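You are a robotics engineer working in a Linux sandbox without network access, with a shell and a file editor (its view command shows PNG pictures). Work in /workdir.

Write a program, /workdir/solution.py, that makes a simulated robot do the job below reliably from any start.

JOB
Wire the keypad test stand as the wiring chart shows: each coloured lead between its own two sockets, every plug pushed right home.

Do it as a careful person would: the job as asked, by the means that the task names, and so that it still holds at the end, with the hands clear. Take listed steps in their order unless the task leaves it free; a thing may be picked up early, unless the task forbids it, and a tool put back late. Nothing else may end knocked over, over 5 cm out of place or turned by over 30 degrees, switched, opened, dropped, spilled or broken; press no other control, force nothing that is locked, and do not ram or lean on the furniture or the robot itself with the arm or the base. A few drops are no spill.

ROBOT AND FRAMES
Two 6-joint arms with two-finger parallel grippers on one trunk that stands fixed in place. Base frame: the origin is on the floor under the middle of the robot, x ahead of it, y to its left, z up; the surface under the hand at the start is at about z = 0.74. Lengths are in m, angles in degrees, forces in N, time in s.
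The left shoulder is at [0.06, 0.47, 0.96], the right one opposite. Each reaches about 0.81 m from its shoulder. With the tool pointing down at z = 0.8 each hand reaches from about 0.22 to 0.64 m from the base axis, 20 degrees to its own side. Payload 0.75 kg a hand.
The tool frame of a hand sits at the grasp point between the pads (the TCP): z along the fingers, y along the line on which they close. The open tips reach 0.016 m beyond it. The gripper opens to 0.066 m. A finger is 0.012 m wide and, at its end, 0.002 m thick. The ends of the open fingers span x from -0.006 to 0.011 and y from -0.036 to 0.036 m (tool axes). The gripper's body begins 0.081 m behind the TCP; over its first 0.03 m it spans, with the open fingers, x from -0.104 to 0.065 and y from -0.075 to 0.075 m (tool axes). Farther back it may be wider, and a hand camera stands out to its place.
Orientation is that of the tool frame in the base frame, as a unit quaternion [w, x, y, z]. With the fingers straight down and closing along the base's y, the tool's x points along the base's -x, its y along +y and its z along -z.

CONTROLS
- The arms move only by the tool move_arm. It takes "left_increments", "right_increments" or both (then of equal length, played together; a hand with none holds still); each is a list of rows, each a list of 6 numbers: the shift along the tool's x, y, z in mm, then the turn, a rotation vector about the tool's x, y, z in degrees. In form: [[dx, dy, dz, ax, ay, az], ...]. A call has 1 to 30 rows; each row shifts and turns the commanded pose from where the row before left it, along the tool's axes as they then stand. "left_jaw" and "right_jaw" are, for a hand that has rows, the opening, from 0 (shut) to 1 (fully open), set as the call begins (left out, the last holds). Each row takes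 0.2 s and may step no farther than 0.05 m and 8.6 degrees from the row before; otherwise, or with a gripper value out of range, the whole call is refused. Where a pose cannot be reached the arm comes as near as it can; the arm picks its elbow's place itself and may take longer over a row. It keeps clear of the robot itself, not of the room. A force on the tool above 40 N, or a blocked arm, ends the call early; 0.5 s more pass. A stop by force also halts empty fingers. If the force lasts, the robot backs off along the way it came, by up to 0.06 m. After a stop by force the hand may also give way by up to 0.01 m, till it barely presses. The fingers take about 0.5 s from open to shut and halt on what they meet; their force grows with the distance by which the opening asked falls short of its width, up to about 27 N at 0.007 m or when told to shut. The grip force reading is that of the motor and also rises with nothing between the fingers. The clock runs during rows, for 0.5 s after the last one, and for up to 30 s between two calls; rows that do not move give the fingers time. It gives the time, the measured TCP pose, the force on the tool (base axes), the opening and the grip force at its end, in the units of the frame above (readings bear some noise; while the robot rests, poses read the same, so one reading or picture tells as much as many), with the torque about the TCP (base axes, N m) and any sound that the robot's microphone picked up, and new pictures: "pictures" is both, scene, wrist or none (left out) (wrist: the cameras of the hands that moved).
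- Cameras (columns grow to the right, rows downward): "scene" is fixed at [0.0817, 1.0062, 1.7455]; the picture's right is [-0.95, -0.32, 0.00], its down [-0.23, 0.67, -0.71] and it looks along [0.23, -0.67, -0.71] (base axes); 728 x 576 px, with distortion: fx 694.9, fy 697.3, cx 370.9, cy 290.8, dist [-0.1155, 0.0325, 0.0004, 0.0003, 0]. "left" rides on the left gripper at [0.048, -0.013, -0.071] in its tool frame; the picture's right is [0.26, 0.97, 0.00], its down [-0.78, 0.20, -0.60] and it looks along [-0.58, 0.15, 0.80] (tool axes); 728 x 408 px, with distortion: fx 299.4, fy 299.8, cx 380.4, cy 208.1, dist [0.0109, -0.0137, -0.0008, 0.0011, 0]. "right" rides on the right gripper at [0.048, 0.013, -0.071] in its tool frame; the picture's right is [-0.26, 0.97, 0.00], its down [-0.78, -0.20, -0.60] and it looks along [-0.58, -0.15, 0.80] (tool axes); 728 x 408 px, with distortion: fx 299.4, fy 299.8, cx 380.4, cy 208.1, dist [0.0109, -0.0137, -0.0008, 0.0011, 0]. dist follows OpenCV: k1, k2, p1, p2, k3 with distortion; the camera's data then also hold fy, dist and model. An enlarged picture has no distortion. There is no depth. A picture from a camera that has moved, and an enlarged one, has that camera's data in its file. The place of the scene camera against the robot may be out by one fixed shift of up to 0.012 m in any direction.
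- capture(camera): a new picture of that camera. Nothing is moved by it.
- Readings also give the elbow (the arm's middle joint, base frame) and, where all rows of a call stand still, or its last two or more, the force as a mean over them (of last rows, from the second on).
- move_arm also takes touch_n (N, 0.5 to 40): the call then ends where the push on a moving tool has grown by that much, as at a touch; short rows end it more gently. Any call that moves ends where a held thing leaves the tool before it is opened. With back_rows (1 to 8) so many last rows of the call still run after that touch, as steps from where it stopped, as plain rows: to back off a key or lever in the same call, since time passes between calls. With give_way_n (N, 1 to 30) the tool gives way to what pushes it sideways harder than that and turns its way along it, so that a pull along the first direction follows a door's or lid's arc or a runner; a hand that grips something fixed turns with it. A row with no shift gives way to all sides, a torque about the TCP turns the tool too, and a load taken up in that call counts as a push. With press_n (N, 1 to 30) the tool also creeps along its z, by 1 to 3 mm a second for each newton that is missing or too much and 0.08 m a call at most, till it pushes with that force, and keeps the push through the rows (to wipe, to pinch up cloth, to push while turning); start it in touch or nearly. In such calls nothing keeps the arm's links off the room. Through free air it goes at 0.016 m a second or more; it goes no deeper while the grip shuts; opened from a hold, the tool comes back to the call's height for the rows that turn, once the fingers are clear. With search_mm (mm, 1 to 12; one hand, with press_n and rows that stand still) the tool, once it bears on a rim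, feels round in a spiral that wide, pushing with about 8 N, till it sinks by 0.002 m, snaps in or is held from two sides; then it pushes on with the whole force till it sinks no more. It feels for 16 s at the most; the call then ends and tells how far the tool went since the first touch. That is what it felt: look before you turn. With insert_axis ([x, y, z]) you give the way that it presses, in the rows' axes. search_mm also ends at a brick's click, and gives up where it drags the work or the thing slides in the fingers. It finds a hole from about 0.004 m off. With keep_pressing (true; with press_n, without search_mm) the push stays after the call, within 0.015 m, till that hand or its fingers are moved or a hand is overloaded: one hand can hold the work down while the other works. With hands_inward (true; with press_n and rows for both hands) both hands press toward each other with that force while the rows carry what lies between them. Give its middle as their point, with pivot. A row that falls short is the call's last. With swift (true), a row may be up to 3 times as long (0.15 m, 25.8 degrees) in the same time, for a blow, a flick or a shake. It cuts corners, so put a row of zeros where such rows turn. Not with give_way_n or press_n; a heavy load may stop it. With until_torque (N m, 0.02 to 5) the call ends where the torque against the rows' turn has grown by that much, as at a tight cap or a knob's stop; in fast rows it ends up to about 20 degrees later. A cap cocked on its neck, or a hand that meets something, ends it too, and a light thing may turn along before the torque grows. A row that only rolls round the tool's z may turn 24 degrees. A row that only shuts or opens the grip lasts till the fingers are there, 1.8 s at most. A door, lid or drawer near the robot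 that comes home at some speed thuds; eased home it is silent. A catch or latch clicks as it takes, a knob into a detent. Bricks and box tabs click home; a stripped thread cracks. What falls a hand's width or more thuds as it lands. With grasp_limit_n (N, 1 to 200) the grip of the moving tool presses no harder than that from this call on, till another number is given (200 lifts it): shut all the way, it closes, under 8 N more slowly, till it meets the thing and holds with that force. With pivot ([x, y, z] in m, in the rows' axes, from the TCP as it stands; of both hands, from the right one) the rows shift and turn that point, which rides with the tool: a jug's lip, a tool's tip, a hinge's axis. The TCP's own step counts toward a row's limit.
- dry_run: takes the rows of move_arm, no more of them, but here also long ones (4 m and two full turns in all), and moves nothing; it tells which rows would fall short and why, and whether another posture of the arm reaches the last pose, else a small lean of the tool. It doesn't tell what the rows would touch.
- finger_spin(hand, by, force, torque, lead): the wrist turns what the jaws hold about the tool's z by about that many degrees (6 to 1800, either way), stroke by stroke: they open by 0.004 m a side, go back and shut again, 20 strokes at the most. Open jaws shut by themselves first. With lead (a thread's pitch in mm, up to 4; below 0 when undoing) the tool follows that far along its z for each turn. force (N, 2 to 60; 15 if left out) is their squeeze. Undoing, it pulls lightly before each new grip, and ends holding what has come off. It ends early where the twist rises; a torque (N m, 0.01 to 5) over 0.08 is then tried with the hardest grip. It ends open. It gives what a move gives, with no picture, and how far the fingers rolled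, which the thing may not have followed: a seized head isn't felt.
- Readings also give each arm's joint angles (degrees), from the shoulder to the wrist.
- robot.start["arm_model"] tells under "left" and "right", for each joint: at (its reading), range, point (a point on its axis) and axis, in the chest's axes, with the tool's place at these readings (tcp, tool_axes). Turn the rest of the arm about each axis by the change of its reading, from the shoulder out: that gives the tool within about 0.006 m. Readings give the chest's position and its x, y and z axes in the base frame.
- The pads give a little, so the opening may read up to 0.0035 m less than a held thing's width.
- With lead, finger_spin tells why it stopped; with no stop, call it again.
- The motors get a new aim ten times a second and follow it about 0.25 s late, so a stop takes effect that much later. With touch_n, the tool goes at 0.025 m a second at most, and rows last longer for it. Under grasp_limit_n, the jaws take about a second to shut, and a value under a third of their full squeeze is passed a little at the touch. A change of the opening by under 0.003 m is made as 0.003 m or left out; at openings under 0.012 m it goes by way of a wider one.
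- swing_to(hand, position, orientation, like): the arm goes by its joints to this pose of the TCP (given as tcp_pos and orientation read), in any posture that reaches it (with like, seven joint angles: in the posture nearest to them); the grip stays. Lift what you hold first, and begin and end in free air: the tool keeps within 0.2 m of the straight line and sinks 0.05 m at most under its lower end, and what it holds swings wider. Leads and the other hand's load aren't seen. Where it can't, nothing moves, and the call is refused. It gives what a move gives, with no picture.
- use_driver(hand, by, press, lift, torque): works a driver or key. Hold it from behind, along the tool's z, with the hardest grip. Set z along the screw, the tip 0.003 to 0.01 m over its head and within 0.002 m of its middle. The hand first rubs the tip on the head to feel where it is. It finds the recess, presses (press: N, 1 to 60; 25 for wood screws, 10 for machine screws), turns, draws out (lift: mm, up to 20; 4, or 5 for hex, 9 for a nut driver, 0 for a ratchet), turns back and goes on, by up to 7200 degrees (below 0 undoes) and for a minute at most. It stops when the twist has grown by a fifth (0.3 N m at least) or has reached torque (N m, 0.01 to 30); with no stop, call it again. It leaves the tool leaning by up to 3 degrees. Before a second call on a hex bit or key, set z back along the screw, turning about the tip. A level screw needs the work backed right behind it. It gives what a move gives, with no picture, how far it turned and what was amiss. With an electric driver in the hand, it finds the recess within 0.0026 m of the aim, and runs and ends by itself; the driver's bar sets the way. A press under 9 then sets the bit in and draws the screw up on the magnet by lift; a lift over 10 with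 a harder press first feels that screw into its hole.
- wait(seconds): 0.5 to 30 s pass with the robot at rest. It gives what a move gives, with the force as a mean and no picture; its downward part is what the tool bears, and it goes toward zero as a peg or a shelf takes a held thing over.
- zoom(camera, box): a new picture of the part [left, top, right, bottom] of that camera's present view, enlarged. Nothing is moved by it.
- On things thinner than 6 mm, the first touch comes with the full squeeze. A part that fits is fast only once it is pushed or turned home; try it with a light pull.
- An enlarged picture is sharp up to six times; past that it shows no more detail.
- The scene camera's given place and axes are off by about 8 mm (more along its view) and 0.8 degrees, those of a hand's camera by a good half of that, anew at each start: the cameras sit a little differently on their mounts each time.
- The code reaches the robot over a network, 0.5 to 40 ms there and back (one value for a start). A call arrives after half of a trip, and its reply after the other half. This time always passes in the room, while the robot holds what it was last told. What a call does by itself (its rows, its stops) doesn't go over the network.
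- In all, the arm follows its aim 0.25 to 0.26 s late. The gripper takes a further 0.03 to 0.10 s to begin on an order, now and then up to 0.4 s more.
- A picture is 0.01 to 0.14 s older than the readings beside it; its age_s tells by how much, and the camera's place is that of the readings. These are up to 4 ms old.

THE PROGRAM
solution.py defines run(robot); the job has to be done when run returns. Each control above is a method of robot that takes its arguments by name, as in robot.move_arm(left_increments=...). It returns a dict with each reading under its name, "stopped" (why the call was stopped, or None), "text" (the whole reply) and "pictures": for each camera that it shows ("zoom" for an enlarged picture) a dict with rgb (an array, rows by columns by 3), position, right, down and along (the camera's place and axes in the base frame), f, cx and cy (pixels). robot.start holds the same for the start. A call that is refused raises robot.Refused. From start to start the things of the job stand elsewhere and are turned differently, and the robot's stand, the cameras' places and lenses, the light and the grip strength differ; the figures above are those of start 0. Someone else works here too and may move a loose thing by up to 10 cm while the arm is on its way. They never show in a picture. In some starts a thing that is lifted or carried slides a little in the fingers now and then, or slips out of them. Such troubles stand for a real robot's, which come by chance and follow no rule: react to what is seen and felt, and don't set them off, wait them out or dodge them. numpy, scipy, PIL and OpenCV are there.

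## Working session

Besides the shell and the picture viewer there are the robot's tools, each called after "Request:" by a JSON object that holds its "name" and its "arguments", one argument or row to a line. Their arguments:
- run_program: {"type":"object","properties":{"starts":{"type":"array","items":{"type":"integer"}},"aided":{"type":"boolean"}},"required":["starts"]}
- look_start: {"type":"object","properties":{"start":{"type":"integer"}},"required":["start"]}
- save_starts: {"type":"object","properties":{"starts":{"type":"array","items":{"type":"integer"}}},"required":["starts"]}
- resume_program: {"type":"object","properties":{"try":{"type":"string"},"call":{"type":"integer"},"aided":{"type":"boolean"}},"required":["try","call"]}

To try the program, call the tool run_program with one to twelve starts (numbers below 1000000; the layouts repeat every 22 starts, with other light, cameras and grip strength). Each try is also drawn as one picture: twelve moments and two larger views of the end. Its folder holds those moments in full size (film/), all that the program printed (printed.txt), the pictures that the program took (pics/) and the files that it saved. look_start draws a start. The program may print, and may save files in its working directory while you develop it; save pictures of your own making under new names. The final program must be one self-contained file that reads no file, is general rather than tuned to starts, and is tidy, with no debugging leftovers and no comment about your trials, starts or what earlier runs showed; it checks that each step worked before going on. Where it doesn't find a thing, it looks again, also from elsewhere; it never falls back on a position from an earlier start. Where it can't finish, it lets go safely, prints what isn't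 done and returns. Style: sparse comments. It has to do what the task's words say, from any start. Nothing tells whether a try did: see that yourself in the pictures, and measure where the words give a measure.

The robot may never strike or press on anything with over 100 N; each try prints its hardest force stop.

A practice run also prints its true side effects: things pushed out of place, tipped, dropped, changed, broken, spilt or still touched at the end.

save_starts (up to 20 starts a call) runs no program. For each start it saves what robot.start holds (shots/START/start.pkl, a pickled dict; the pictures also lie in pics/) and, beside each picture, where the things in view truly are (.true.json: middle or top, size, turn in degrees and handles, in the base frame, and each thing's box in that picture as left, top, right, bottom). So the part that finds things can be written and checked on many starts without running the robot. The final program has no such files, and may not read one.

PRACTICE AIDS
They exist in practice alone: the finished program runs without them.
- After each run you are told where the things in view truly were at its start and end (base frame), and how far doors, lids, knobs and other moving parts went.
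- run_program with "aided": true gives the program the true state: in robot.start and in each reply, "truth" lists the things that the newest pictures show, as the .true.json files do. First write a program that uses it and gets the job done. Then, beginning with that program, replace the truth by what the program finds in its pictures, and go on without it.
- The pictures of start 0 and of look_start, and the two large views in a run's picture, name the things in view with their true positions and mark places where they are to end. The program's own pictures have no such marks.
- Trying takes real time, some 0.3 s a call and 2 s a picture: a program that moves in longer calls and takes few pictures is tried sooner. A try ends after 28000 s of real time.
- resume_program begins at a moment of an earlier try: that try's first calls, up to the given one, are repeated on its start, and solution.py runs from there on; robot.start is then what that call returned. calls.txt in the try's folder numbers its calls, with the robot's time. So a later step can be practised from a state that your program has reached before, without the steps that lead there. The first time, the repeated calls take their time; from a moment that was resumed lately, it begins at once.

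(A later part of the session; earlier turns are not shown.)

View /workdir/tmp/sc0.png

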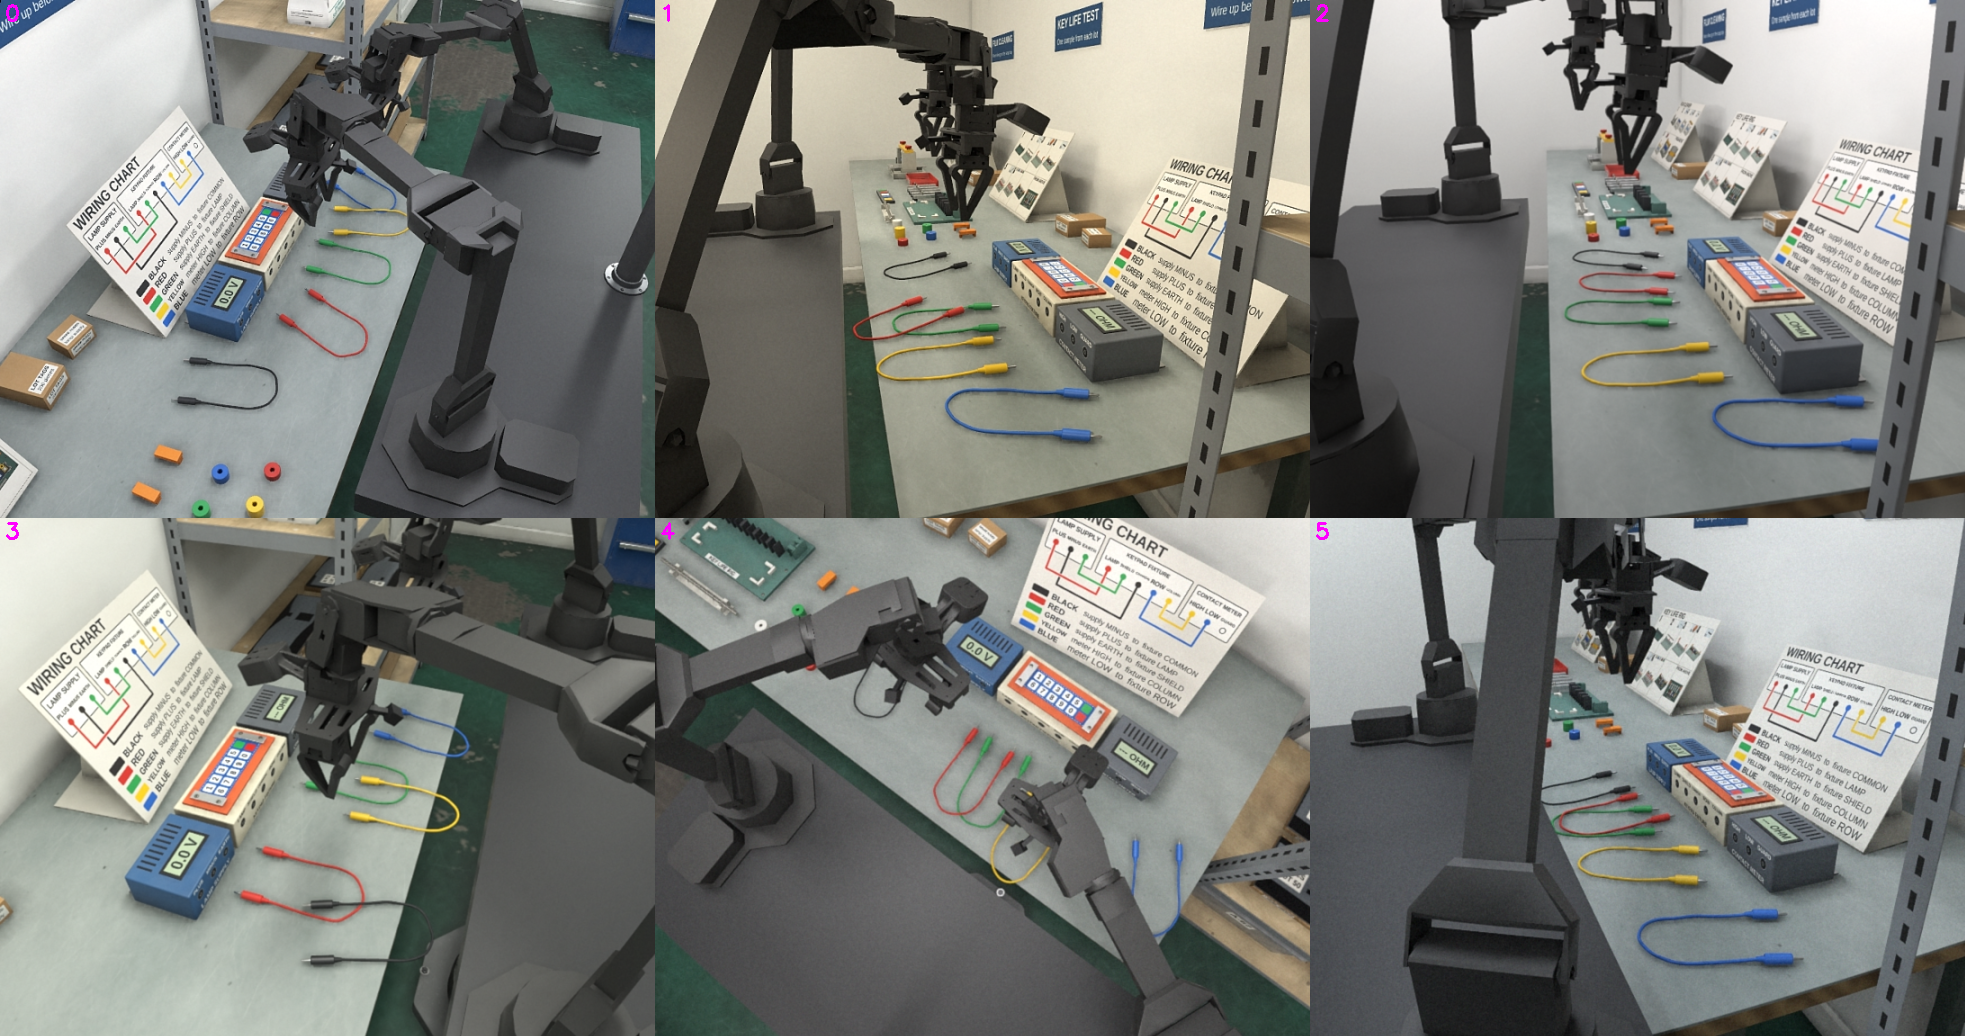

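View /workdir/tmp/sc1.png

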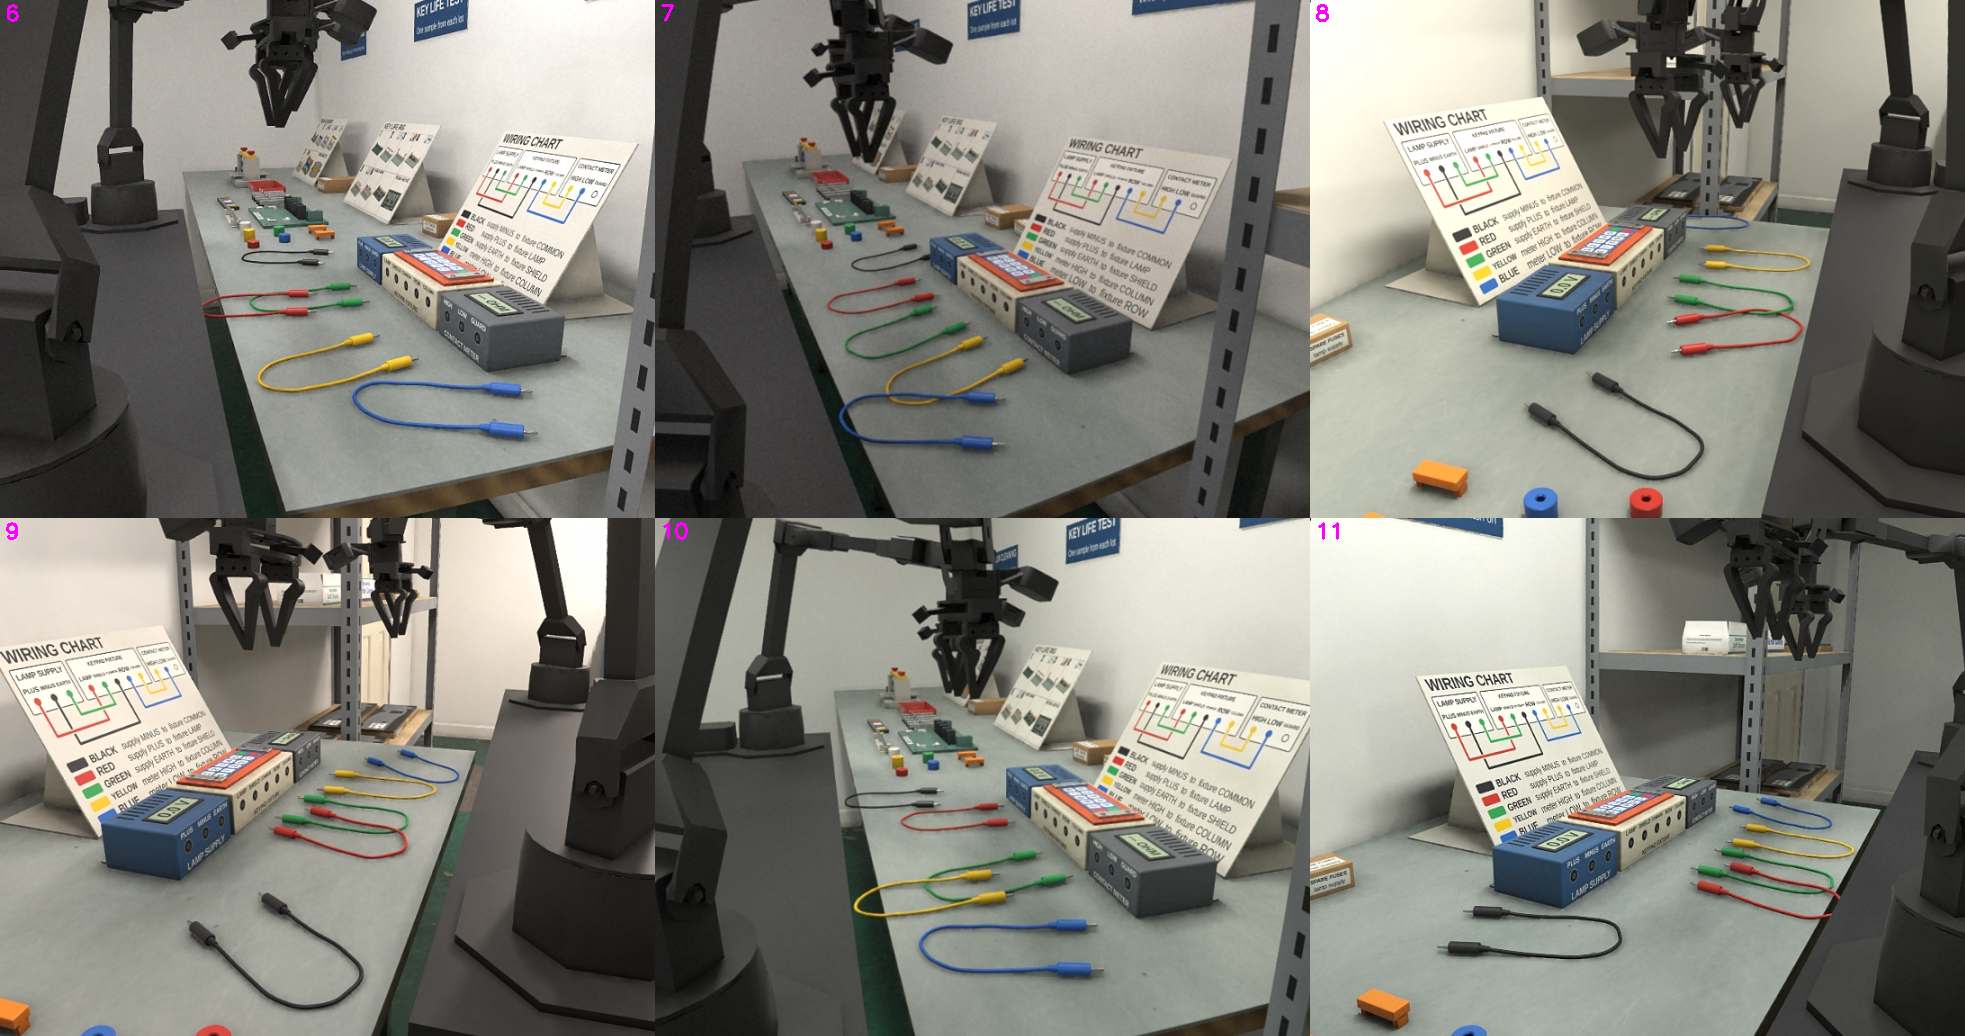

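View /workdir/tmp/sc2.png

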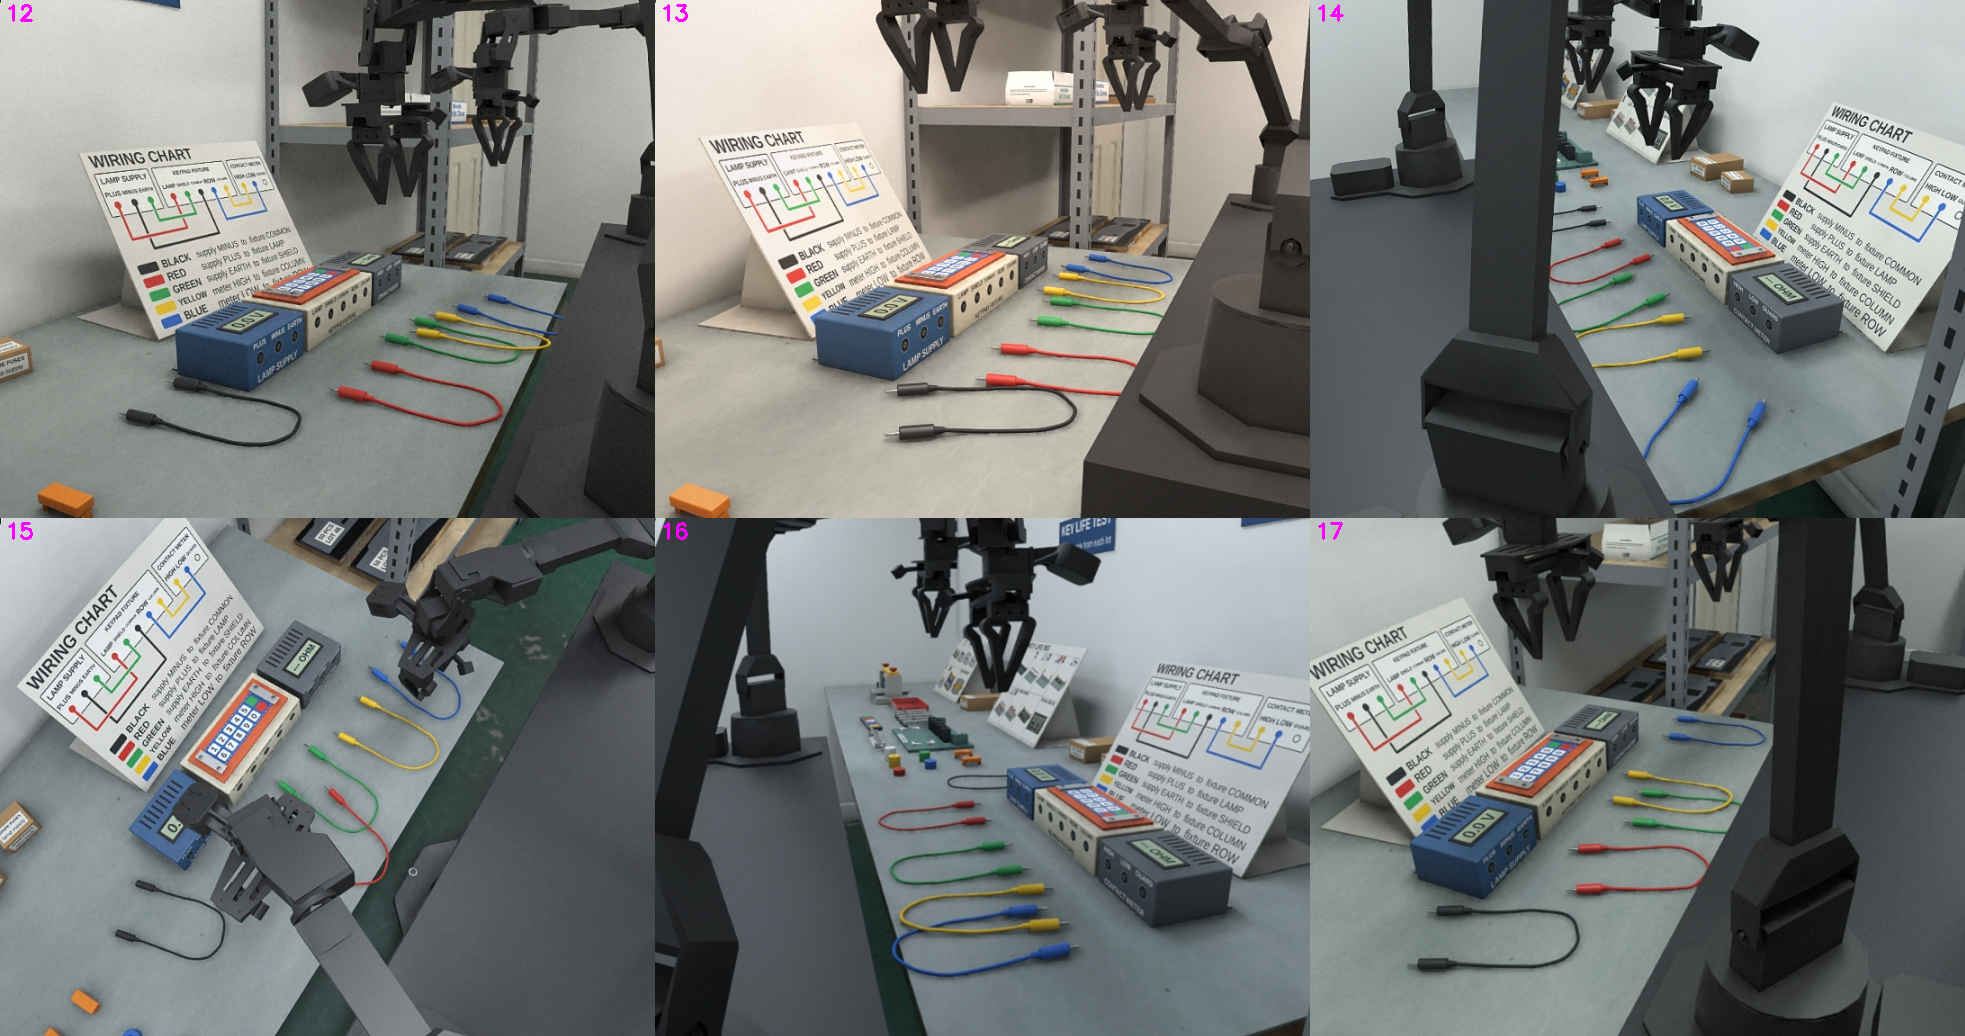

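View /workdir/tmp/sc3.png

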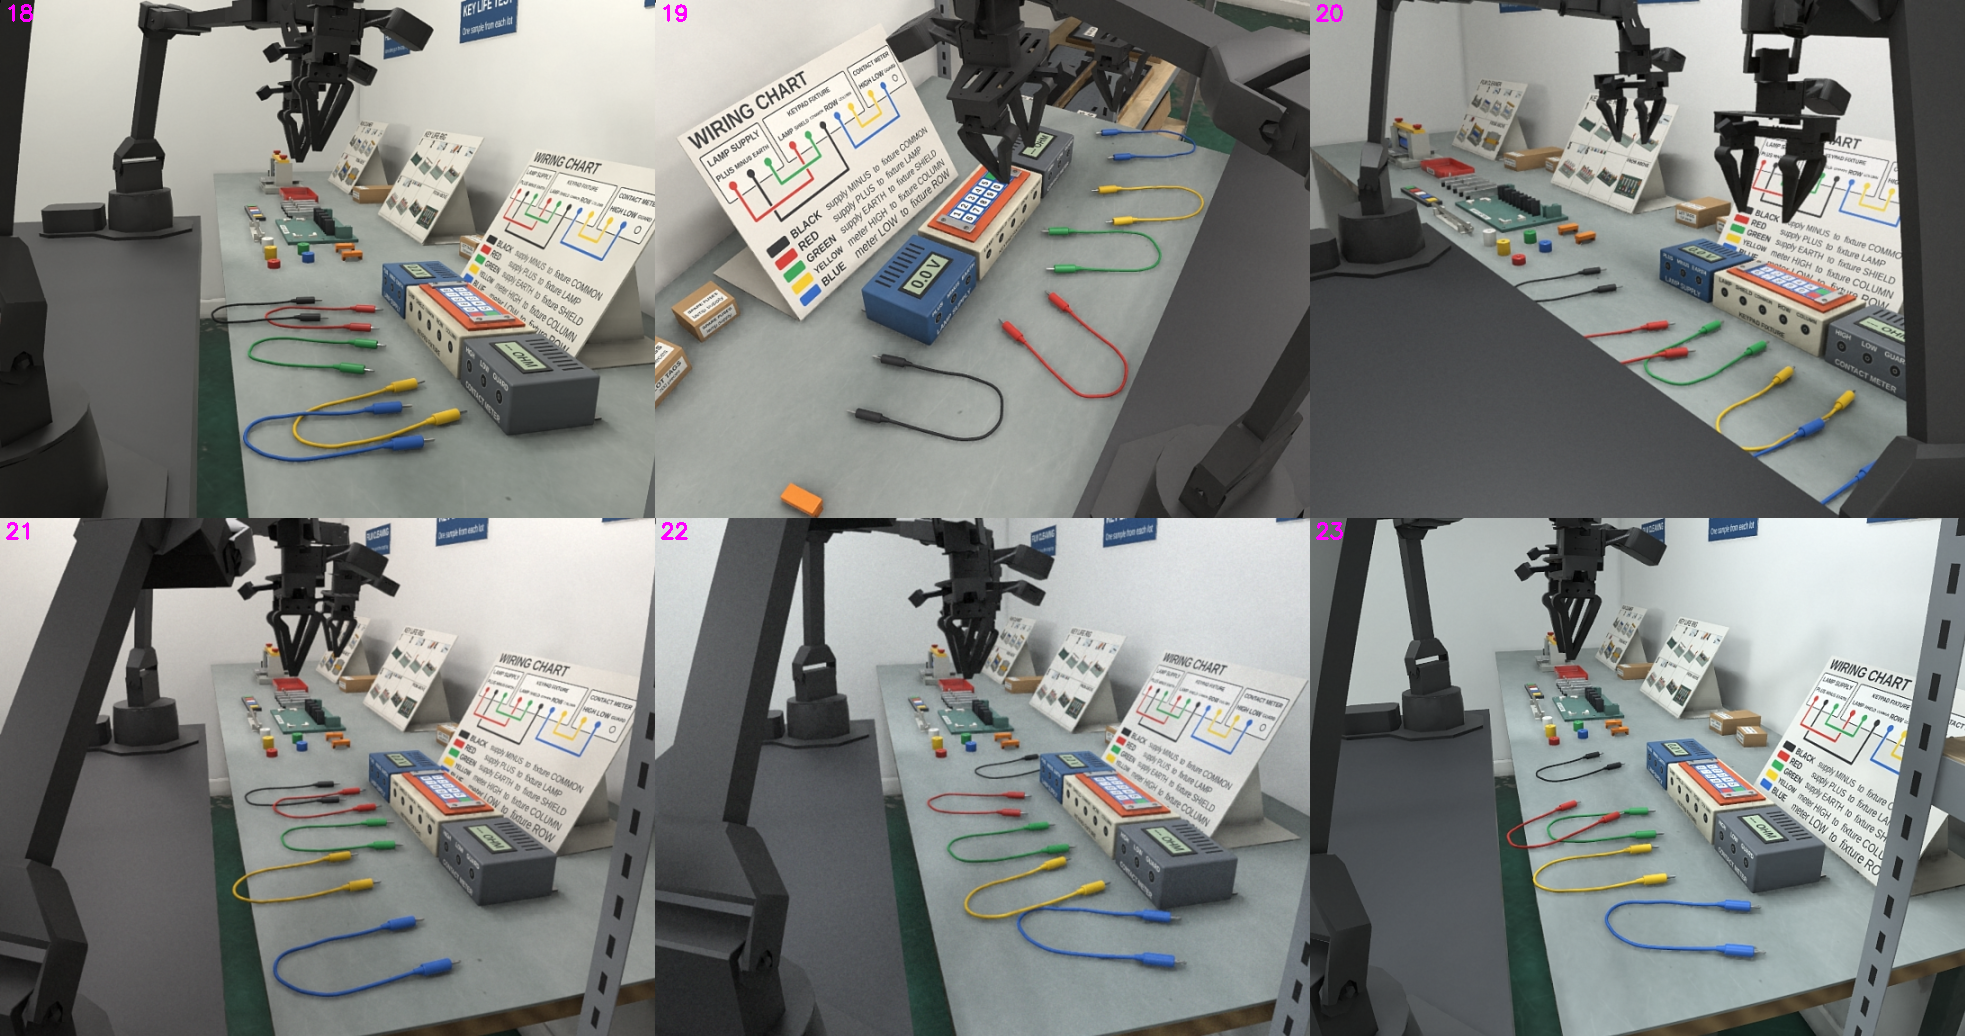

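```bash
cd /workdir; python3 -c "
import json,glob
names=set()
for s in range(40):
    T={}
    for c in ('scene','left','right'):
        for t in json.load(open(f'shots/{s}/pics/000_{c}.true.json'))['things']:
            T[(t['name'],tuple(t['centre']))]=t
            names.add(t['name'])
    if s<24:
        print(s,' '.join('%s(%.3f %.3f %.3f y%d t%d)'%(k[0][:3],*k[1],t['yaw'],t.get('tilt',0)) for k,t in T.items() if 'plug' in k[0]))
    for k,t in T.items():
        if 'plug' not in k[0] and 'lead' not in k[0]: print('    ',s,t)
print(names)
"
```

```text
0 bla(0.536 0.500 0.746 y-76 t90) bla(0.558 0.413 0.746 y-76 t90) red(0.435 0.259 0.746 y-110 t90) red(0.403 0.174 0.746 y-110 t90) gre(0.433 0.106 0.746 y-88 t90) gre(0.437 0.016 0.746 y-88 t90) yel(0.417 -0.028 0.746 y-71 t90) yel(0.443 -0.108 0.747 y-74 t90) blu(0.494 -0.193 0.746 y-116 t90) blu(0.454 -0.273 0.746 y-115 t90)
1 bla(0.406 0.443 0.746 y-69 t90) bla(0.437 0.359 0.746 y-69 t90) red(0.307 0.174 0.746 y-63 t90) red(0.372 0.105 0.746 y-63 t90) gre(0.426 0.115 0.746 y-101 t90) gre(0.413 0.025 0.746 y-98 t90) yel(0.392 -0.018 0.746 y-93 t90) yel(0.387 -0.108 0.746 y-93 t90) blu(0.472 -0.200 0.746 y-114 t90) blu(0.435 -0.282 0.746 y-114 t90)
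     1 {'name': 'wiring chart', 'centre': [0.778, -0.035, 0.873], 'size': [0.42, 0.193, 0.265], 'yaw': -90.0, 'tilt': 0, 'foot_top_z': [0.74, 1.005], 'box': [323, 281, 637, 437]}
2 bla(0.446 0.369 0.746 y-123 t90) bla(0.397 0.293 0.746 y-123 t90) red(0.452 0.231 0.746 y-110 t90) red(0.421 0.147 0.746 y-110 t90) gre(0.419 0.098 0.746 y-105 t90) gre(0.395 0.011 0.746 y-105 t90) yel(0.435 -0.084 0.746 y-93 t90) yel(0.430 -0.174 0.746 y-93 t90) blu(0.582 -0.263 0.746 y-106 t90) blu(0.557 -0.349 0.746 y-106 t90)
3 bla(0.358 0.394 0.746 y-70 t90) bla(0.389 0.309 0.747 y-70 t88) red(0.494 0.330 0.746 y-88 t90) red(0.497 0.240 0.746 y-88 t90) gre(0.484 0.076 0.746 y-89 t90) gre(0.485 -0.014 0.746 y-89 t90) yel(0.386 0.121 0.746 y-85 t90) yel(0.393 0.031 0.747 y-85 t88) blu(0.405 -0.103 0.746 y-98 t90) blu(0.393 -0.191 0.746 y-98 t90)
     3 {'name': 'red test weight', 'centre': [0.38, 0.625, 0.748], 'size': [0.028, 0.027, 0.016], 'yaw': -90.0, 'tilt': 0, 'foot_top_z': [0.74, 0.756]}
4 bla(0.460 0.532 0.746 y-76 t90) bla(0.482 0.445 0.746 y-76 t90) red(0.411 0.241 0.746 y-88 t90) red(0.416 0.151 0.746 y-88 t90) gre(0.414 0.204 0.746 y-80 t90) gre(0.429 0.115 0.746 y-80 t90) yel(0.376 0.071 0.746 y-89 t90) yel(0.378 -0.019 0.746 y-89 t90) blu(0.417 -0.163 0.746 y-59 t90) blu(0.464 -0.240 0.746 y-59 t90)
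5 bla(0.359 0.331 0.746 y-82 t90) bla(0.371 0.242 0.746 y-82 t90) red(0.372 0.202 0.746 y-80 t90) red(0.395 0.096 0.746 y-85 t90) gre(0.378 0.141 0.746 y-105 t90) gre(0.351 0.056 0.746 y-104 t90) yel(0.396 -0.026 0.746 y-116 t90) yel(0.357 -0.107 0.746 y-116 t90) blu(0.420 -0.220 0.746 y-110 t90) blu(0.389 -0.304 0.746 y-110 t90)
     5 {'name': 'red test weight', 'centre': [0.28, 0.575, 0.748], 'size': [0.028, 0.027, 0.016], 'yaw': -90.0, 'tilt': 0, 'foot_top_z': [0.74, 0.756]}
6 bla(0.462 0.459 0.746 y-118 t90) bla(0.420 0.380 0.746 y-118 t90) red(0.353 0.184 0.747 y-104 t88) red(0.331 0.097 0.746 y-104 t90) gre(0.432 0.203 0.746 y-94 t90) gre(0.426 0.114 0.746 y-94 t90) yel(0.390 -0.039 0.746 y-77 t90) yel(0.410 -0.127 0.746 y-77 t90) blu(0.500 -0.229 0.746 y-121 t90) blu(0.454 -0.306 0.746 y-121 t90)
7 bla(0.506 0.473 0.746 y-79 t90) bla(0.523 0.384 0.746 y-79 t90) red(0.425 0.255 0.746 y-88 t90) red(0.428 0.165 0.746 y-88 t90) gre(0.405 0.110 0.746 y-75 t90) gre(0.428 0.023 0.746 y-75 t90) yel(0.429 -0.036 0.746 y-77 t90) yel(0.449 -0.123 0.746 y-77 t90) blu(0.377 -0.177 0.747 y-120 t88) blu(0.333 -0.255 0.746 y-123 t90)
8 bla(0.429 0.430 0.746 y-114 t90) bla(0.392 0.348 0.746 y-114 t90) red(0.319 0.237 0.746 y-56 t90) red(0.350 0.155 0.747 y-51 t89) gre(0.370 0.087 0.746 y-94 t90) gre(0.388 0.003 0.746 y-91 t90) yel(0.364 -0.077 0.746 y-77 t90) yel(0.384 -0.165 0.746 y-77 t90)
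     8 {'name': 'red test weight', 'centre': [0.28, 0.525, 0.748], 'size': [0.028, 0.027, 0.016], 'yaw': -90.0, 'tilt': 0, 'foot_top_z': [0.74, 0.756]}
     8 {'name': 'blue test weight', 'centre': [0.36, 0.56, 0.75], 'size': [0.028, 0.027, 0.02], 'yaw': -90.0, 'tilt': 0, 'foot_top_z': [0.74, 0.76]}
     8 {'name': 'wiring chart', 'centre': [0.725, -0.008, 0.873], 'size': [0.42, 0.193, 0.265], 'yaw': -95.0, 'tilt': 0, 'foot_top_z': [0.74, 1.005], 'box': [359, 238, 703, 437]}
9 bla(0.419 0.439 0.746 y-120 t90) bla(0.373 0.362 0.746 y-120 t90) red(0.437 0.178 0.746 y-104 t90) red(0.415 0.092 0.746 y-104 t90) gre(0.444 0.131 0.746 y-91 t90) gre(0.443 0.041 0.746 y-90 t90) yel(0.426 -0.008 0.746 y-84 t90) yel(0.436 -0.098 0.746 y-84 t90) blu(0.402 -0.193 0.746 y-124 t90) blu(0.352 -0.268 0.746 y-124 t90)
     9 {'name': 'red test weight', 'centre': [0.33, 0.575, 0.748], 'size': [0.028, 0.027, 0.016], 'yaw': -90.0, 'tilt': 0, 'foot_top_z': [0.74, 0.756]}
10 bla(0.365 0.360 0.746 y-105 t90) bla(0.342 0.274 0.746 y-105 t90) red(0.453 0.226 0.746 y-96 t90) red(0.444 0.137 0.746 y-96 t90) gre(0.440 -0.013 0.746 y-84 t90) gre(0.449 -0.102 0.746 y-84 t90) yel(0.357 -0.061 0.747 y-91 t88) yel(0.356 -0.130 0.746 y-89 t90) blu(0.423 -0.222 0.746 y-107 t90) blu(0.390 -0.305 0.746 y-111 t90)
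     10 {'name': 'red test weight', 'centre': [0.33, 0.525, 0.748], 'size': [0.028, 0.027, 0.016], 'yaw': -90.0, 'tilt': 0, 'foot_top_z': [0.74, 0.756]}
11 bla(0.533 0.436 0.746 y-64 t90) bla(0.572 0.355 0.746 y-64 t90) red(0.371 0.153 0.746 y-99 t90) red(0.357 0.064 0.746 y-99 t90) gre(0.393 0.097 0.746 y-91 t90) gre(0.391 0.007 0.746 y-91 t90) yel(0.391 -0.044 0.746 y-85 t90) yel(0.398 -0.133 0.746 y-85 t90) blu(0.461 -0.238 0.746 y-109 t90) blu(0.432 -0.324 0.746 y-109 t90)
12 bla(0.569 0.409 0.746 y-84 t90) bla(0.578 0.319 0.746 y-84 t90) red(0.392 0.250 0.746 y-92 t90) red(0.389 0.160 0.746 y-92 t90) gre(0.410 0.057 0.746 y-98 t90) gre(0.397 -0.031 0.746 y-99 t90) yel(0.377 0.015 0.746 y-89 t90) yel(0.375 -0.072 0.746 y-94 t90) blu(0.355 -0.128 0.746 y-111 t90) blu(0.323 -0.211 0.746 y-111 t90)
     12 {'name': 'red test weight', 'centre': [0.33, 0.525, 0.748], 'size': [0.028, 0.027, 0.016], 'yaw': -90.0, 'tilt': 0, 'foot_top_z': [0.74, 0.756]}
13 bla(0.372 0.486 0.746 y-56 t90) bla(0.422 0.411 0.746 y-56 t90) red(0.344 0.350 0.746 y-77 t90) red(0.365 0.263 0.746 y-77 t90) gre(0.358 0.151 0.746 y-83 t90) gre(0.370 0.062 0.746 y-83 t90) yel(0.397 0.017 0.746 y-87 t90) yel(0.402 -0.073 0.746 y-87 t90) blu(0.407 -0.132 0.746 y-101 t90) blu(0.390 -0.220 0.746 y-101 t90)
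     13 {'name': 'red test weight', 'centre': [0.28, 0.625, 0.748], 'size': [0.028, 0.027, 0.016], 'yaw': -90.0, 'tilt': 0, 'foot_top_z': [0.74, 0.756]}
14 bla(0.386 0.402 0.746 y-96 t90) bla(0.377 0.312 0.746 y-96 t90) red(0.371 0.205 0.746 y-74 t90) red(0.395 0.118 0.746 y-74 t90) gre(0.337 0.062 0.746 y-75 t90) gre(0.360 -0.024 0.746 y-75 t90) yel(0.361 -0.088 0.746 y-100 t90) yel(0.345 -0.177 0.746 y-100 t90) blu(0.307 -0.246 0.746 y-52 t90) blu(0.363 -0.317 0.746 y-52 t90)
     14 {'name': 'wiring chart', 'centre': [0.715, -0.086, 0.873], 'size': [0.42, 0.193, 0.265], 'yaw': -96.0, 'tilt': 0, 'foot_top_z': [0.74, 1.005], 'box': [299, 245, 633, 436]}
15 bla(0.575 0.540 0.746 y-74 t90) bla(0.600 0.453 0.746 y-74 t90) red(0.432 0.218 0.746 y-104 t90) red(0.407 0.131 0.747 y-104 t89) gre(0.492 0.167 0.746 y-95 t90) gre(0.485 0.078 0.746 y-95 t90) yel(0.452 0.022 0.746 y-86 t90) yel(0.459 -0.068 0.746 y-86 t90) blu(0.472 -0.134 0.746 y-101 t90) blu(0.455 -0.222 0.746 y-101 t90)
     15 {'name': 'red test weight', 'centre': [0.38, 0.625, 0.748], 'size': [0.028, 0.027, 0.016], 'yaw': -90.0, 'tilt': 0, 'foot_top_z': [0.74, 0.756]}
16 bla(0.557 0.384 0.746 y-112 t90) red(0.415 0.311 0.746 y-94 t90) red(0.409 0.222 0.746 y-94 t90) gre(0.404 0.107 0.746 y-93 t90) gre(0.399 0.018 0.746 y-93 t90) yel(0.406 -0.044 0.746 y-100 t90) yel(0.388 -0.132 0.746 y-102 t90) blu(0.376 -0.094 0.746 y-97 t90) blu(0.377 -0.185 0.746 y-89 t90)
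17 bla(0.441 0.463 0.746 y-65 t90) bla(0.479 0.382 0.746 y-65 t90) red(0.339 0.275 0.746 y-63 t90) red(0.379 0.195 0.746 y-63 t90) gre(0.333 0.103 0.746 y-76 t90) gre(0.355 0.016 0.746 y-76 t90) yel(0.387 0.057 0.746 y-81 t90) yel(0.400 -0.032 0.746 y-81 t90) blu(0.389 -0.205 0.746 y-81 t90) blu(0.403 -0.294 0.746 y-81 t90)
     17 {'name': 'wiring chart', 'centre': [0.718, 0.085, 0.873], 'size': [0.42, 0.193, 0.265], 'yaw': -84.0, 'tilt': 0, 'foot_top_z': [0.74, 1.005], 'box': [405, 231, 723, 437]}
18 bla(0.361 0.219 0.746 y-95 t90) bla(0.355 0.128 0.747 y-96 t88) red(0.455 0.155 0.746 y-109 t90) red(0.425 0.070 0.746 y-109 t90) gre(0.418 0.002 0.746 y-116 t90) gre(0.379 -0.079 0.746 y-116 t90) yel(0.431 -0.140 0.746 y-77 t90) yel(0.453 -0.227 0.746 y-76 t90) blu(0.394 -0.193 0.746 y-91 t90) blu(0.394 -0.272 0.746 y-89 t90)
19 bla(0.464 0.479 0.746 y-76 t90) bla(0.486 0.391 0.746 y-76 t90) red(0.366 0.267 0.746 y-113 t90) red(0.331 0.184 0.746 y-113 t90) gre(0.351 0.116 0.746 y-60 t90) gre(0.396 0.037 0.746 y-60 t90) yel(0.310 -0.040 0.746 y-53 t90) yel(0.363 -0.112 0.746 y-53 t90) blu(0.374 -0.227 0.746 y-55 t90) blu(0.427 -0.300 0.746 y-55 t90)
     19 {'name': 'red test weight', 'centre': [0.28, 0.575, 0.748], 'size': [0.028, 0.027, 0.016], 'yaw': -90.0, 'tilt': 0, 'foot_top_z': [0.74, 0.756]}
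20 bla(0.420 0.390 0.746 y-105 t90) bla(0.396 0.303 0.746 y-105 t90) red(0.378 0.135 0.746 y-111 t90) red(0.346 0.050 0.747 y-111 t88) gre(0.444 0.081 0.746 y-86 t90) gre(0.450 -0.008 0.746 y-86 t90) yel(0.423 -0.083 0.746 y-80 t90) yel(0.439 -0.172 0.746 y-80 t90) blu(0.359 -0.182 0.746 y-95 t90) blu(0.352 -0.272 0.746 y-95 t90)
     20 {'name': 'red test weight', 'centre': [0.33, 0.525, 0.748], 'size': [0.028, 0.027, 0.016], 'yaw': -90.0, 'tilt': 0, 'foot_top_z': [0.74, 0.756]}
21 bla(0.412 0.375 0.746 y-96 t90) bla(0.402 0.286 0.746 y-96 t90) red(0.452 0.322 0.746 y-87 t90) red(0.458 0.232 0.746 y-87 t90) gre(0.455 0.161 0.746 y-99 t90) gre(0.441 0.072 0.746 y-99 t90) yel(0.363 0.049 0.746 y-85 t90) yel(0.372 -0.040 0.746 y-85 t90) blu(0.395 -0.143 0.746 y-85 t90) blu(0.404 -0.232 0.746 y-85 t90)
     21 {'name': 'red test weight', 'centre': [0.33, 0.625, 0.748], 'size': [0.028, 0.027, 0.016], 'yaw': -90.0, 'tilt': 0, 'foot_top_z': [0.74, 0.756]}
22 bla(0.536 0.500 0.746 y-76 t90) red(0.435 0.259 0.746 y-110 t90) red(0.403 0.174 0.746 y-110 t90) gre(0.433 0.106 0.746 y-88 t90) gre(0.437 0.016 0.746 y-88 t90) yel(0.417 -0.028 0.746 y-71 t90) yel(0.443 -0.108 0.747 y-74 t90) blu(0.494 -0.193 0.746 y-116 t90) blu(0.454 -0.273 0.746 y-115 t90)
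     22 {'name': 'wiring chart', 'centre': [0.745, 0.174, 0.873], 'size': [0.42, 0.193, 0.265], 'yaw': -89.0, 'tilt': 0, 'foot_top_z': [0.74, 1.005], 'box': [446, 218, 778, 437]}
     22 {'name': 'red test weight', 'centre': [0.33, 0.575, 0.748], 'size': [0.028, 0.027, 0.016], 'yaw': -90.0, 'tilt': 0, 'foot_top_z': [0.74, 0.756]}
23 bla(0.406 0.443 0.746 y-69 t90) bla(0.437 0.359 0.746 y-69 t90) red(0.307 0.174 0.746 y-63 t90) red(0.372 0.105 0.746 y-63 t90) gre(0.426 0.115 0.746 y-101 t90) gre(0.413 0.025 0.746 y-98 t90) yel(0.392 -0.018 0.746 y-93 t90) yel(0.387 -0.108 0.746 y-93 t90) blu(0.472 -0.200 0.746 y-114 t90) blu(0.435 -0.282 0.746 y-114 t90)
     24 {'name': 'red test weight', 'centre': [0.33, 0.525, 0.748], 'size': [0.028, 0.027, 0.016], 'yaw': -90.0, 'tilt': 0, 'foot_top_z': [0.74, 0.756]}
     25 {'name': 'red test weight', 'centre': [0.38, 0.625, 0.748], 'size': [0.028, 0.027, 0.016], 'yaw': -90.0, 'tilt': 0, 'foot_top_z': [0.74, 0.756]}
     26 {'name': 'red test weight', 'centre': [0.33, 0.625, 0.748], 'size': [0.028, 0.027, 0.016], 'yaw': -90.0, 'tilt': 0, 'foot_top_z': [0.74, 0.756]}
     27 {'name': 'wiring chart', 'centre': [0.73, 0.09, 0.873], 'size': [0.42, 0.193, 0.265], 'yaw': -84.0, 'tilt': 0, 'foot_top_z': [0.74, 1.005], 'box': [376, 209, 778, 437]}
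     28 {'name': 'red test weight', 'centre': [0.33, 0.575, 0.748], 'size': [0.028, 0.027, 0.016], 'yaw': -90.0, 'tilt': 0, 'foot_top_z': [0.74, 0.756]}
     29 {'name': 'red test weight', 'centre': [0.33, 0.575, 0.748], 'size': [0.028, 0.027, 0.016], 'yaw': -90.0, 'tilt': 0, 'foot_top_z': [0.74, 0.756]}
     30 {'name': 'wiring chart', 'centre': [0.725, -0.008, 0.873], 'size': [0.42, 0.193, 0.265], 'yaw': -95.0, 'tilt': 0, 'foot_top_z': [0.74, 1.005], 'box': [370, 241, 713, 437]}
     31 {'name': 'red test weight', 'centre': [0.33, 0.575, 0.748], 'size': [0.028, 0.027, 0.016], 'yaw': -90.0, 'tilt': 0, 'foot_top_z': [0.74, 0.756]}
     33 {'name': 'red test weight', 'centre': [0.33, 0.525, 0.748], 'size': [0.028, 0.027, 0.016], 'yaw': -90.0, 'tilt': 0, 'foot_top_z': [0.74, 0.756]}
     34 {'name': 'red test weight', 'centre': [0.33, 0.525, 0.748], 'size': [0.028, 0.027, 0.016], 'yaw': -90.0, 'tilt': 0, 'foot_top_z': [0.74, 0.756]}
     35 {'name': 'wiring chart', 'centre': [0.743, 0.141, 0.873], 'size': [0.42, 0.193, 0.265], 'yaw': -82.0, 'tilt': 0, 'foot_top_z': [0.74, 1.005], 'box': [397, 249, 778, 437]}
     36 {'name': 'wiring chart', 'centre': [0.715, -0.086, 0.873], 'size': [0.42, 0.193, 0.265], 'yaw': -96.0, 'tilt': 0, 'foot_top_z': [0.74, 1.005], 'box': [264, 270, 633, 436]}
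     37 {'name': 'red test weight', 'centre': [0.38, 0.625, 0.748], 'size': [0.028, 0.027, 0.016], 'yaw': -90.0, 'tilt': 0, 'foot_top_z': [0.74, 0.756]}
     38 {'name': 'red test weight', 'centre': [0.33, 0.575, 0.748], 'size': [0.028, 0.027, 0.016], 'yaw': -90.0, 'tilt': 0, 'foot_top_z': [0.74, 0.756]}
     39 {'name': 'wiring chart', 'centre': [0.718, 0.085, 0.873], 'size': [0.42, 0.193, 0.265], 'yaw': -84.0, 'tilt': 0, 'foot_top_z': [0.74, 1.005], 'box': [364, 235, 756, 437]}
{'black test lead', 'red test lead', 'blue plug', 'green plug', 'yellow test lead', 'red test weight', 'blue test weight', 'wiring chart', 'green test lead', 'red plug', 'black plug', 'yellow plug', 'blue test lead'}
```

```bash
cd /workdir; mkdir -p dev; cat > dev/base.py <<'E'
import numpy as np, cv2, pickle, time
from scipy.spatial.transform import Rotation as Rot
np.set_printoptions(precision=4, suppress=True, linewidth=150)
R0 = np.diag([-1., 1., -1.])
def rot(ax, deg): return Rot.from_euler(ax, deg, degrees=True).as_matrix()
def toolR(yaw=0, tilt=0, roll=0): return rot('z', yaw) @ rot('x', roll) @ rot('y', -tilt) @ R0
def quatR(q): return Rot.from_quat([q[1], q[2], q[3], q[0]]).as_matrix()
def rv(R): return Rot.from_matrix(R).as_rotvec(degrees=True)
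class Bot:
    def __init__(s, robot):
        s.r = robot; s.last = robot.start; s.log = []
        s.cmd = {h: s.pose(h) for h in ('left', 'right')}
    def pose(s, h): return np.array(s.last[h + '_tcp_pos']), quatR(s.last[h + '_orientation'])
    def note(s, tag, r):
        s.log.append((tag, r))
        if 'left_tcp_pos' in r: s.last = r
        return r
    def rows(s, h, p, R, step=0.03, ang=7):
        p0, Ra = s.cmd[h]; p = np.array(p, float)
        w = rv(Ra.T @ R)
        n = int(max(1, np.ceil(np.linalg.norm(p - p0) / step), np.ceil(np.linalg.norm(w) / ang)))
        out = []
        for i in range(n):
            Ri = Ra @ Rot.from_rotvec(w * i / n, degrees=True).as_matrix()
            out.append(list(Ri.T @ (p - p0) / n * 1000) + list(w / n))
        s.cmd[h] = (p, R)
        return [[float(v) for v in r] for r in out]
    def go(s, h, p, R=None, jaw=None, step=0.03, rest=0, tag='', quiet=False, **kw):
        if R is None: R = s.cmd[h][1]
        a = {h + '_increments': s.rows(h, p, R, step) + [[0.] * 6] * rest}
        if jaw is not None: a[h + '_jaw'] = jaw
        t0 = time.time()
        r = s.note(tag, s.r.move_arm(**a, **kw))
        q, Q = s.pose(h)
        if not quiet: print(tag, h, 'cmd', np.array(p), 'err mm', np.round((q - p) * 1000, 1), 'deg', np.round(rv(Q @ R.T), 1), 'F', r[h + '_contact_force'], 'open', r[h + '_opening'], r[h+'_grasp_force'], r['stopped'], 't', r['t'], 'real %.1f' % (time.time() - t0))
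        return r
    def cap(s, c, tag=''): return s.note(tag, s.r.capture(camera=c))
    def zoom(s, c, box, tag=''): return s.note(tag, s.r.zoom(camera=c, box=[int(v) for v in box]))
    def save(s): pickle.dump(s.log, open('log.pkl', 'wb'))
E
cat dev/base.py > solution.py; cat >> solution.py <<'E'
def run(robot):
    b = Bot(robot)
    p, R = b.cmd['left']
    for i in range(3): r = b.go('left', p, R, tag='zero')
    print(r['text'])
    b.go('right', [0.3, -0.3, 1.0], toolR(0, 0))
    r = b.go('left', [0.44, 0.17, 0.86], toolR(0, 20), pictures='wrist', tag='a')
    print(r['text']); print(r.keys())
    r = b.zoom('left', [260, 120, 502, 256]); print(r['text'], r.keys(), {k: (v if k != 'rgb' else v.shape) for k, v in r['pictures']['zoom'].items()})
    r = b.go('left', [0.46, 0.17, 0.80], toolR(0, 20), pictures='both', tag='b')
    for d in ([1,0,0],[1,0,0],[1,0,0],[1,0,0],[-1,0,0],[-1,0,0],[-2,0,0],[-2,0,0],[-2,0,0],[0,1,0],[0,1,0],[0,2,0],[0,2,0],[0,-2,0],[0,-2,0],[0,-2,0],[0,-2,0],[0,0,1],[0,0,1],[0,0,2],[0,0,2],[0,0,2],[0,0,2],[0,0,-2],[0,0,-2],[0,0,-2],[0,0,-2],[0,0,-2]):
        b.go('left', b.cmd['left'][0] + np.array(d) / 1000, tag=str(d))
    r = b.go('left', [0.46, 0.17, 0.82], toolR(0, 20), jaw=0.2, pictures='wrist', tag='c', rest=3)
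    r = b.zoom('left', [300, 150, 421, 218]); print({k: (v if k != 'rgb' else v.shape) for k, v in r['pictures']['zoom'].items()})
    r = b.zoom('left', [300, 100, 420, 220]); print({k: (v if k != 'rgb' else v.shape) for k, v in r['pictures']['zoom'].items()})
    print(robot.dry_run(left_increments=b.rows('left', [0.52, -0.05, 0.78], toolR(0, 20)))['text'])
    b.save()
E
```

```text
(no output)
```

Request:
{"name": "run_program", "arguments": {
  "starts": [0],
  "aided": true
}}

```text
start 0: the program ran to its end; ended at 29 s after 39 calls; force stops 0; side effects: none; picture: runs/004_start0/film.png
truly, at the start (base frame, m): black test lead middle [0.446, 0.431, 0.743]; black plug middle [0.536, 0.5, 0.746], turned -76.0 degrees; black plug middle [0.558, 0.413, 0.746], turned -76.0 degrees; red test lead middle [0.321, 0.253, 0.743]; red plug middle [0.435, 0.259, 0.746], turned -110.0 degrees; red plug middle [0.403, 0.174, 0.746], turned -110.0 degrees; green test lead middle [0.33, 0.057, 0.743]; green plug middle [0.433, 0.106, 0.746], turned -88.0 degrees; green plug middle [0.437, 0.016, 0.746], turned -88.0 degrees; yellow test lead middle [0.33, -0.1, 0.744]; yellow plug middle [0.417, -0.028, 0.746], turned -71.0 degrees; yellow plug middle [0.443, -0.108, 0.747], turned -74.0 degrees; blue test lead middle [0.38, -0.187, 0.743]; blue plug middle [0.494, -0.193, 0.746], turned -116.0 degrees; blue plug middle [0.454, -0.273, 0.746], turned -115.0 degrees
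truly, at the end (base frame, m): black test lead middle [0.446, 0.431, 0.743]; black plug middle [0.536, 0.5, 0.746], turned -76.0 degrees; black plug middle [0.558, 0.413, 0.746], turned -76.0 degrees; red test lead middle [0.321, 0.253, 0.743]; red plug middle [0.435, 0.259, 0.746], turned -110.0 degrees; red plug middle [0.403, 0.174, 0.746], turned -110.0 degrees; green test lead middle [0.33, 0.057, 0.743]; green plug middle [0.433, 0.106, 0.746], turned -88.0 degrees; green plug middle [0.437, 0.016, 0.746], turned -88.0 degrees; yellow test lead middle [0.33, -0.1, 0.744]; yellow plug middle [0.417, -0.028, 0.746], turned -71.0 degrees; yellow plug middle [0.443, -0.108, 0.747], turned -74.0 degrees; blue test lead middle [0.38, -0.187, 0.743]; blue plug middle [0.494, -0.193, 0.746], turned -116.0 degrees; blue plug middle [0.454, -0.273, 0.746], turned -115.0 degrees; wiring chart middle [0.745, 0.174, 0.873], turned -89.0 degrees
e t 19.4 real 3.2
[0, -2, 0] left cmd [0.456 0.168 0.8  ] err mm [-0.6  4.5 -3.8] deg [0.9 0.5 0.3] F [-1.7, 0.6, -0.3] open 0.0659 0.0 None t 20.1 real 2.4
[0, 0, 1] left cmd [0.456 0.168 0.801] err mm [-0.7  4.3 -4.7] deg [0.8 0.5 0.1] F [-1.9, 1.4, -0.8] open 0.0659 0.0 None t 20.9 real 2.0
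[0, 0, 1] left cmd [0.456 0.168 0.802] err mm [-0.7  4.2 -5.5] deg [0.8 0.5 0.1] F [-0.2, 1.8, -0.5] open 0.0659 0.0 None t 21.6 real 2.2
[0, 0, 2] left cmd [0.456 0.168 0.804] err mm [-1.4  4.5 -7.5] deg [1.  0.7 0.3] F [0.1, 1.3, -1.2] open 0.0659 0.0 None t 22.3 real 2.8
[0, 0, 2] left cmd [0.456 0.168 0.806] err mm [-2.1  5.1 -9.6] deg [1.2 0.9 0.4] F [-0.5, 0.1, -1.4] open 0.0659 0.1 None t 23.0 real 2.2
[0, 0, 2] left cmd [0.456 0.168 0.808] err mm [ -2.3   5.3 -10.4] deg [1.1 1.  0.5] F [0.6, -0.1, -2.4] open 0.0659 0.0 None t 23.7 real 1.7
[0, 0, 2] left cmd [0.456 0.168 0.81 ] err mm [ -2.4   5.4 -11.5] deg [1.2 1.1 0.4] F [-0.1, -0.6, -2.5] open 0.0659 0.0 None t 24.4 real 1.8
[0, 0, -2] left cmd [0.456 0.168 0.808] err mm [-2.3  5.2 -9.3] deg [1.2 1.  0.4] F [-0.1, 0.5, -1.3] open 0.0659 0.0 None t 25.1 real 2.4
[0, 0, -2] left cmd [0.456 0.168 0.806] err mm [-2.1  4.8 -7.2] deg [1.1 1.  0.4] F [-0.5, 0.9, -1.1] open 0.0659 0.1 None t 25.8 real 2.4
[0, 0, -2] left cmd [0.456 0.168 0.804] err mm [-1.1  3.3 -5. ] deg [0.9 0.7 0.3] F [0.2, 0.1, -0.2] open 0.0659 0.1 None t 26.6 real 1.9
[0, 0, -2] left cmd [0.456 0.168 0.802] err mm [-0.5  2.1 -2.3] deg [0.5 0.5 0.1] F [-0.2, -0.8, 0.1] open 0.0659 0.1 None t 27.4 real 1.5
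[0, 0, -2] left cmd [0.456 0.168 0.8  ] err mm [ 0.   1.2 -0.4] deg [ 0.2  0.3 -0.1] F [0.7, 0.3, 0.8] open 0.0659 0.0 None t 28.1 real 1.8
c left cmd [0.46 0.17 0.82] err mm [ -5.7   1.7 -11.3] deg [ 1.2  1.1 -0. ] F [-0.5, -0.3, -1.8] open 0.0133 0.0 None t 29.4 real 3.9
{'position': array([0.3863, 0.1588, 0.8602]), 'right': array([-0.2396,  0.969 , -0.0604]), 'down': array([0.5414, 0.1849, 0.8202]), 'along': array([ 0.806 ,  0.1638, -0.5689]), 'f': 1801.0, 'cx': 483.8, 'cy': 348.8, 'age_s': 0.126, 'rgb': (409, 728, 3)}
{'position': array([0.3863, 0.1588, 0.8602]), 'right': array([-0.2396,  0.969 , -0.0604]), 'down': array([0.5414, 0.185 , 0.8202]), 'along': array([ 0.806 ,  0.1638, -0.5689]), 'f': 1023.1, 'cx': 433.7, 'cy': 368.1, 'age_s': 0.103, 'rgb': (409, 728, 3)}
left hand would fall short: row 7, 8 (row 7: joint 2 at its end (1 is at the shoulder); short by 0.028 m and 0.0 degrees; no clear posture reaches the last pose from here)
```

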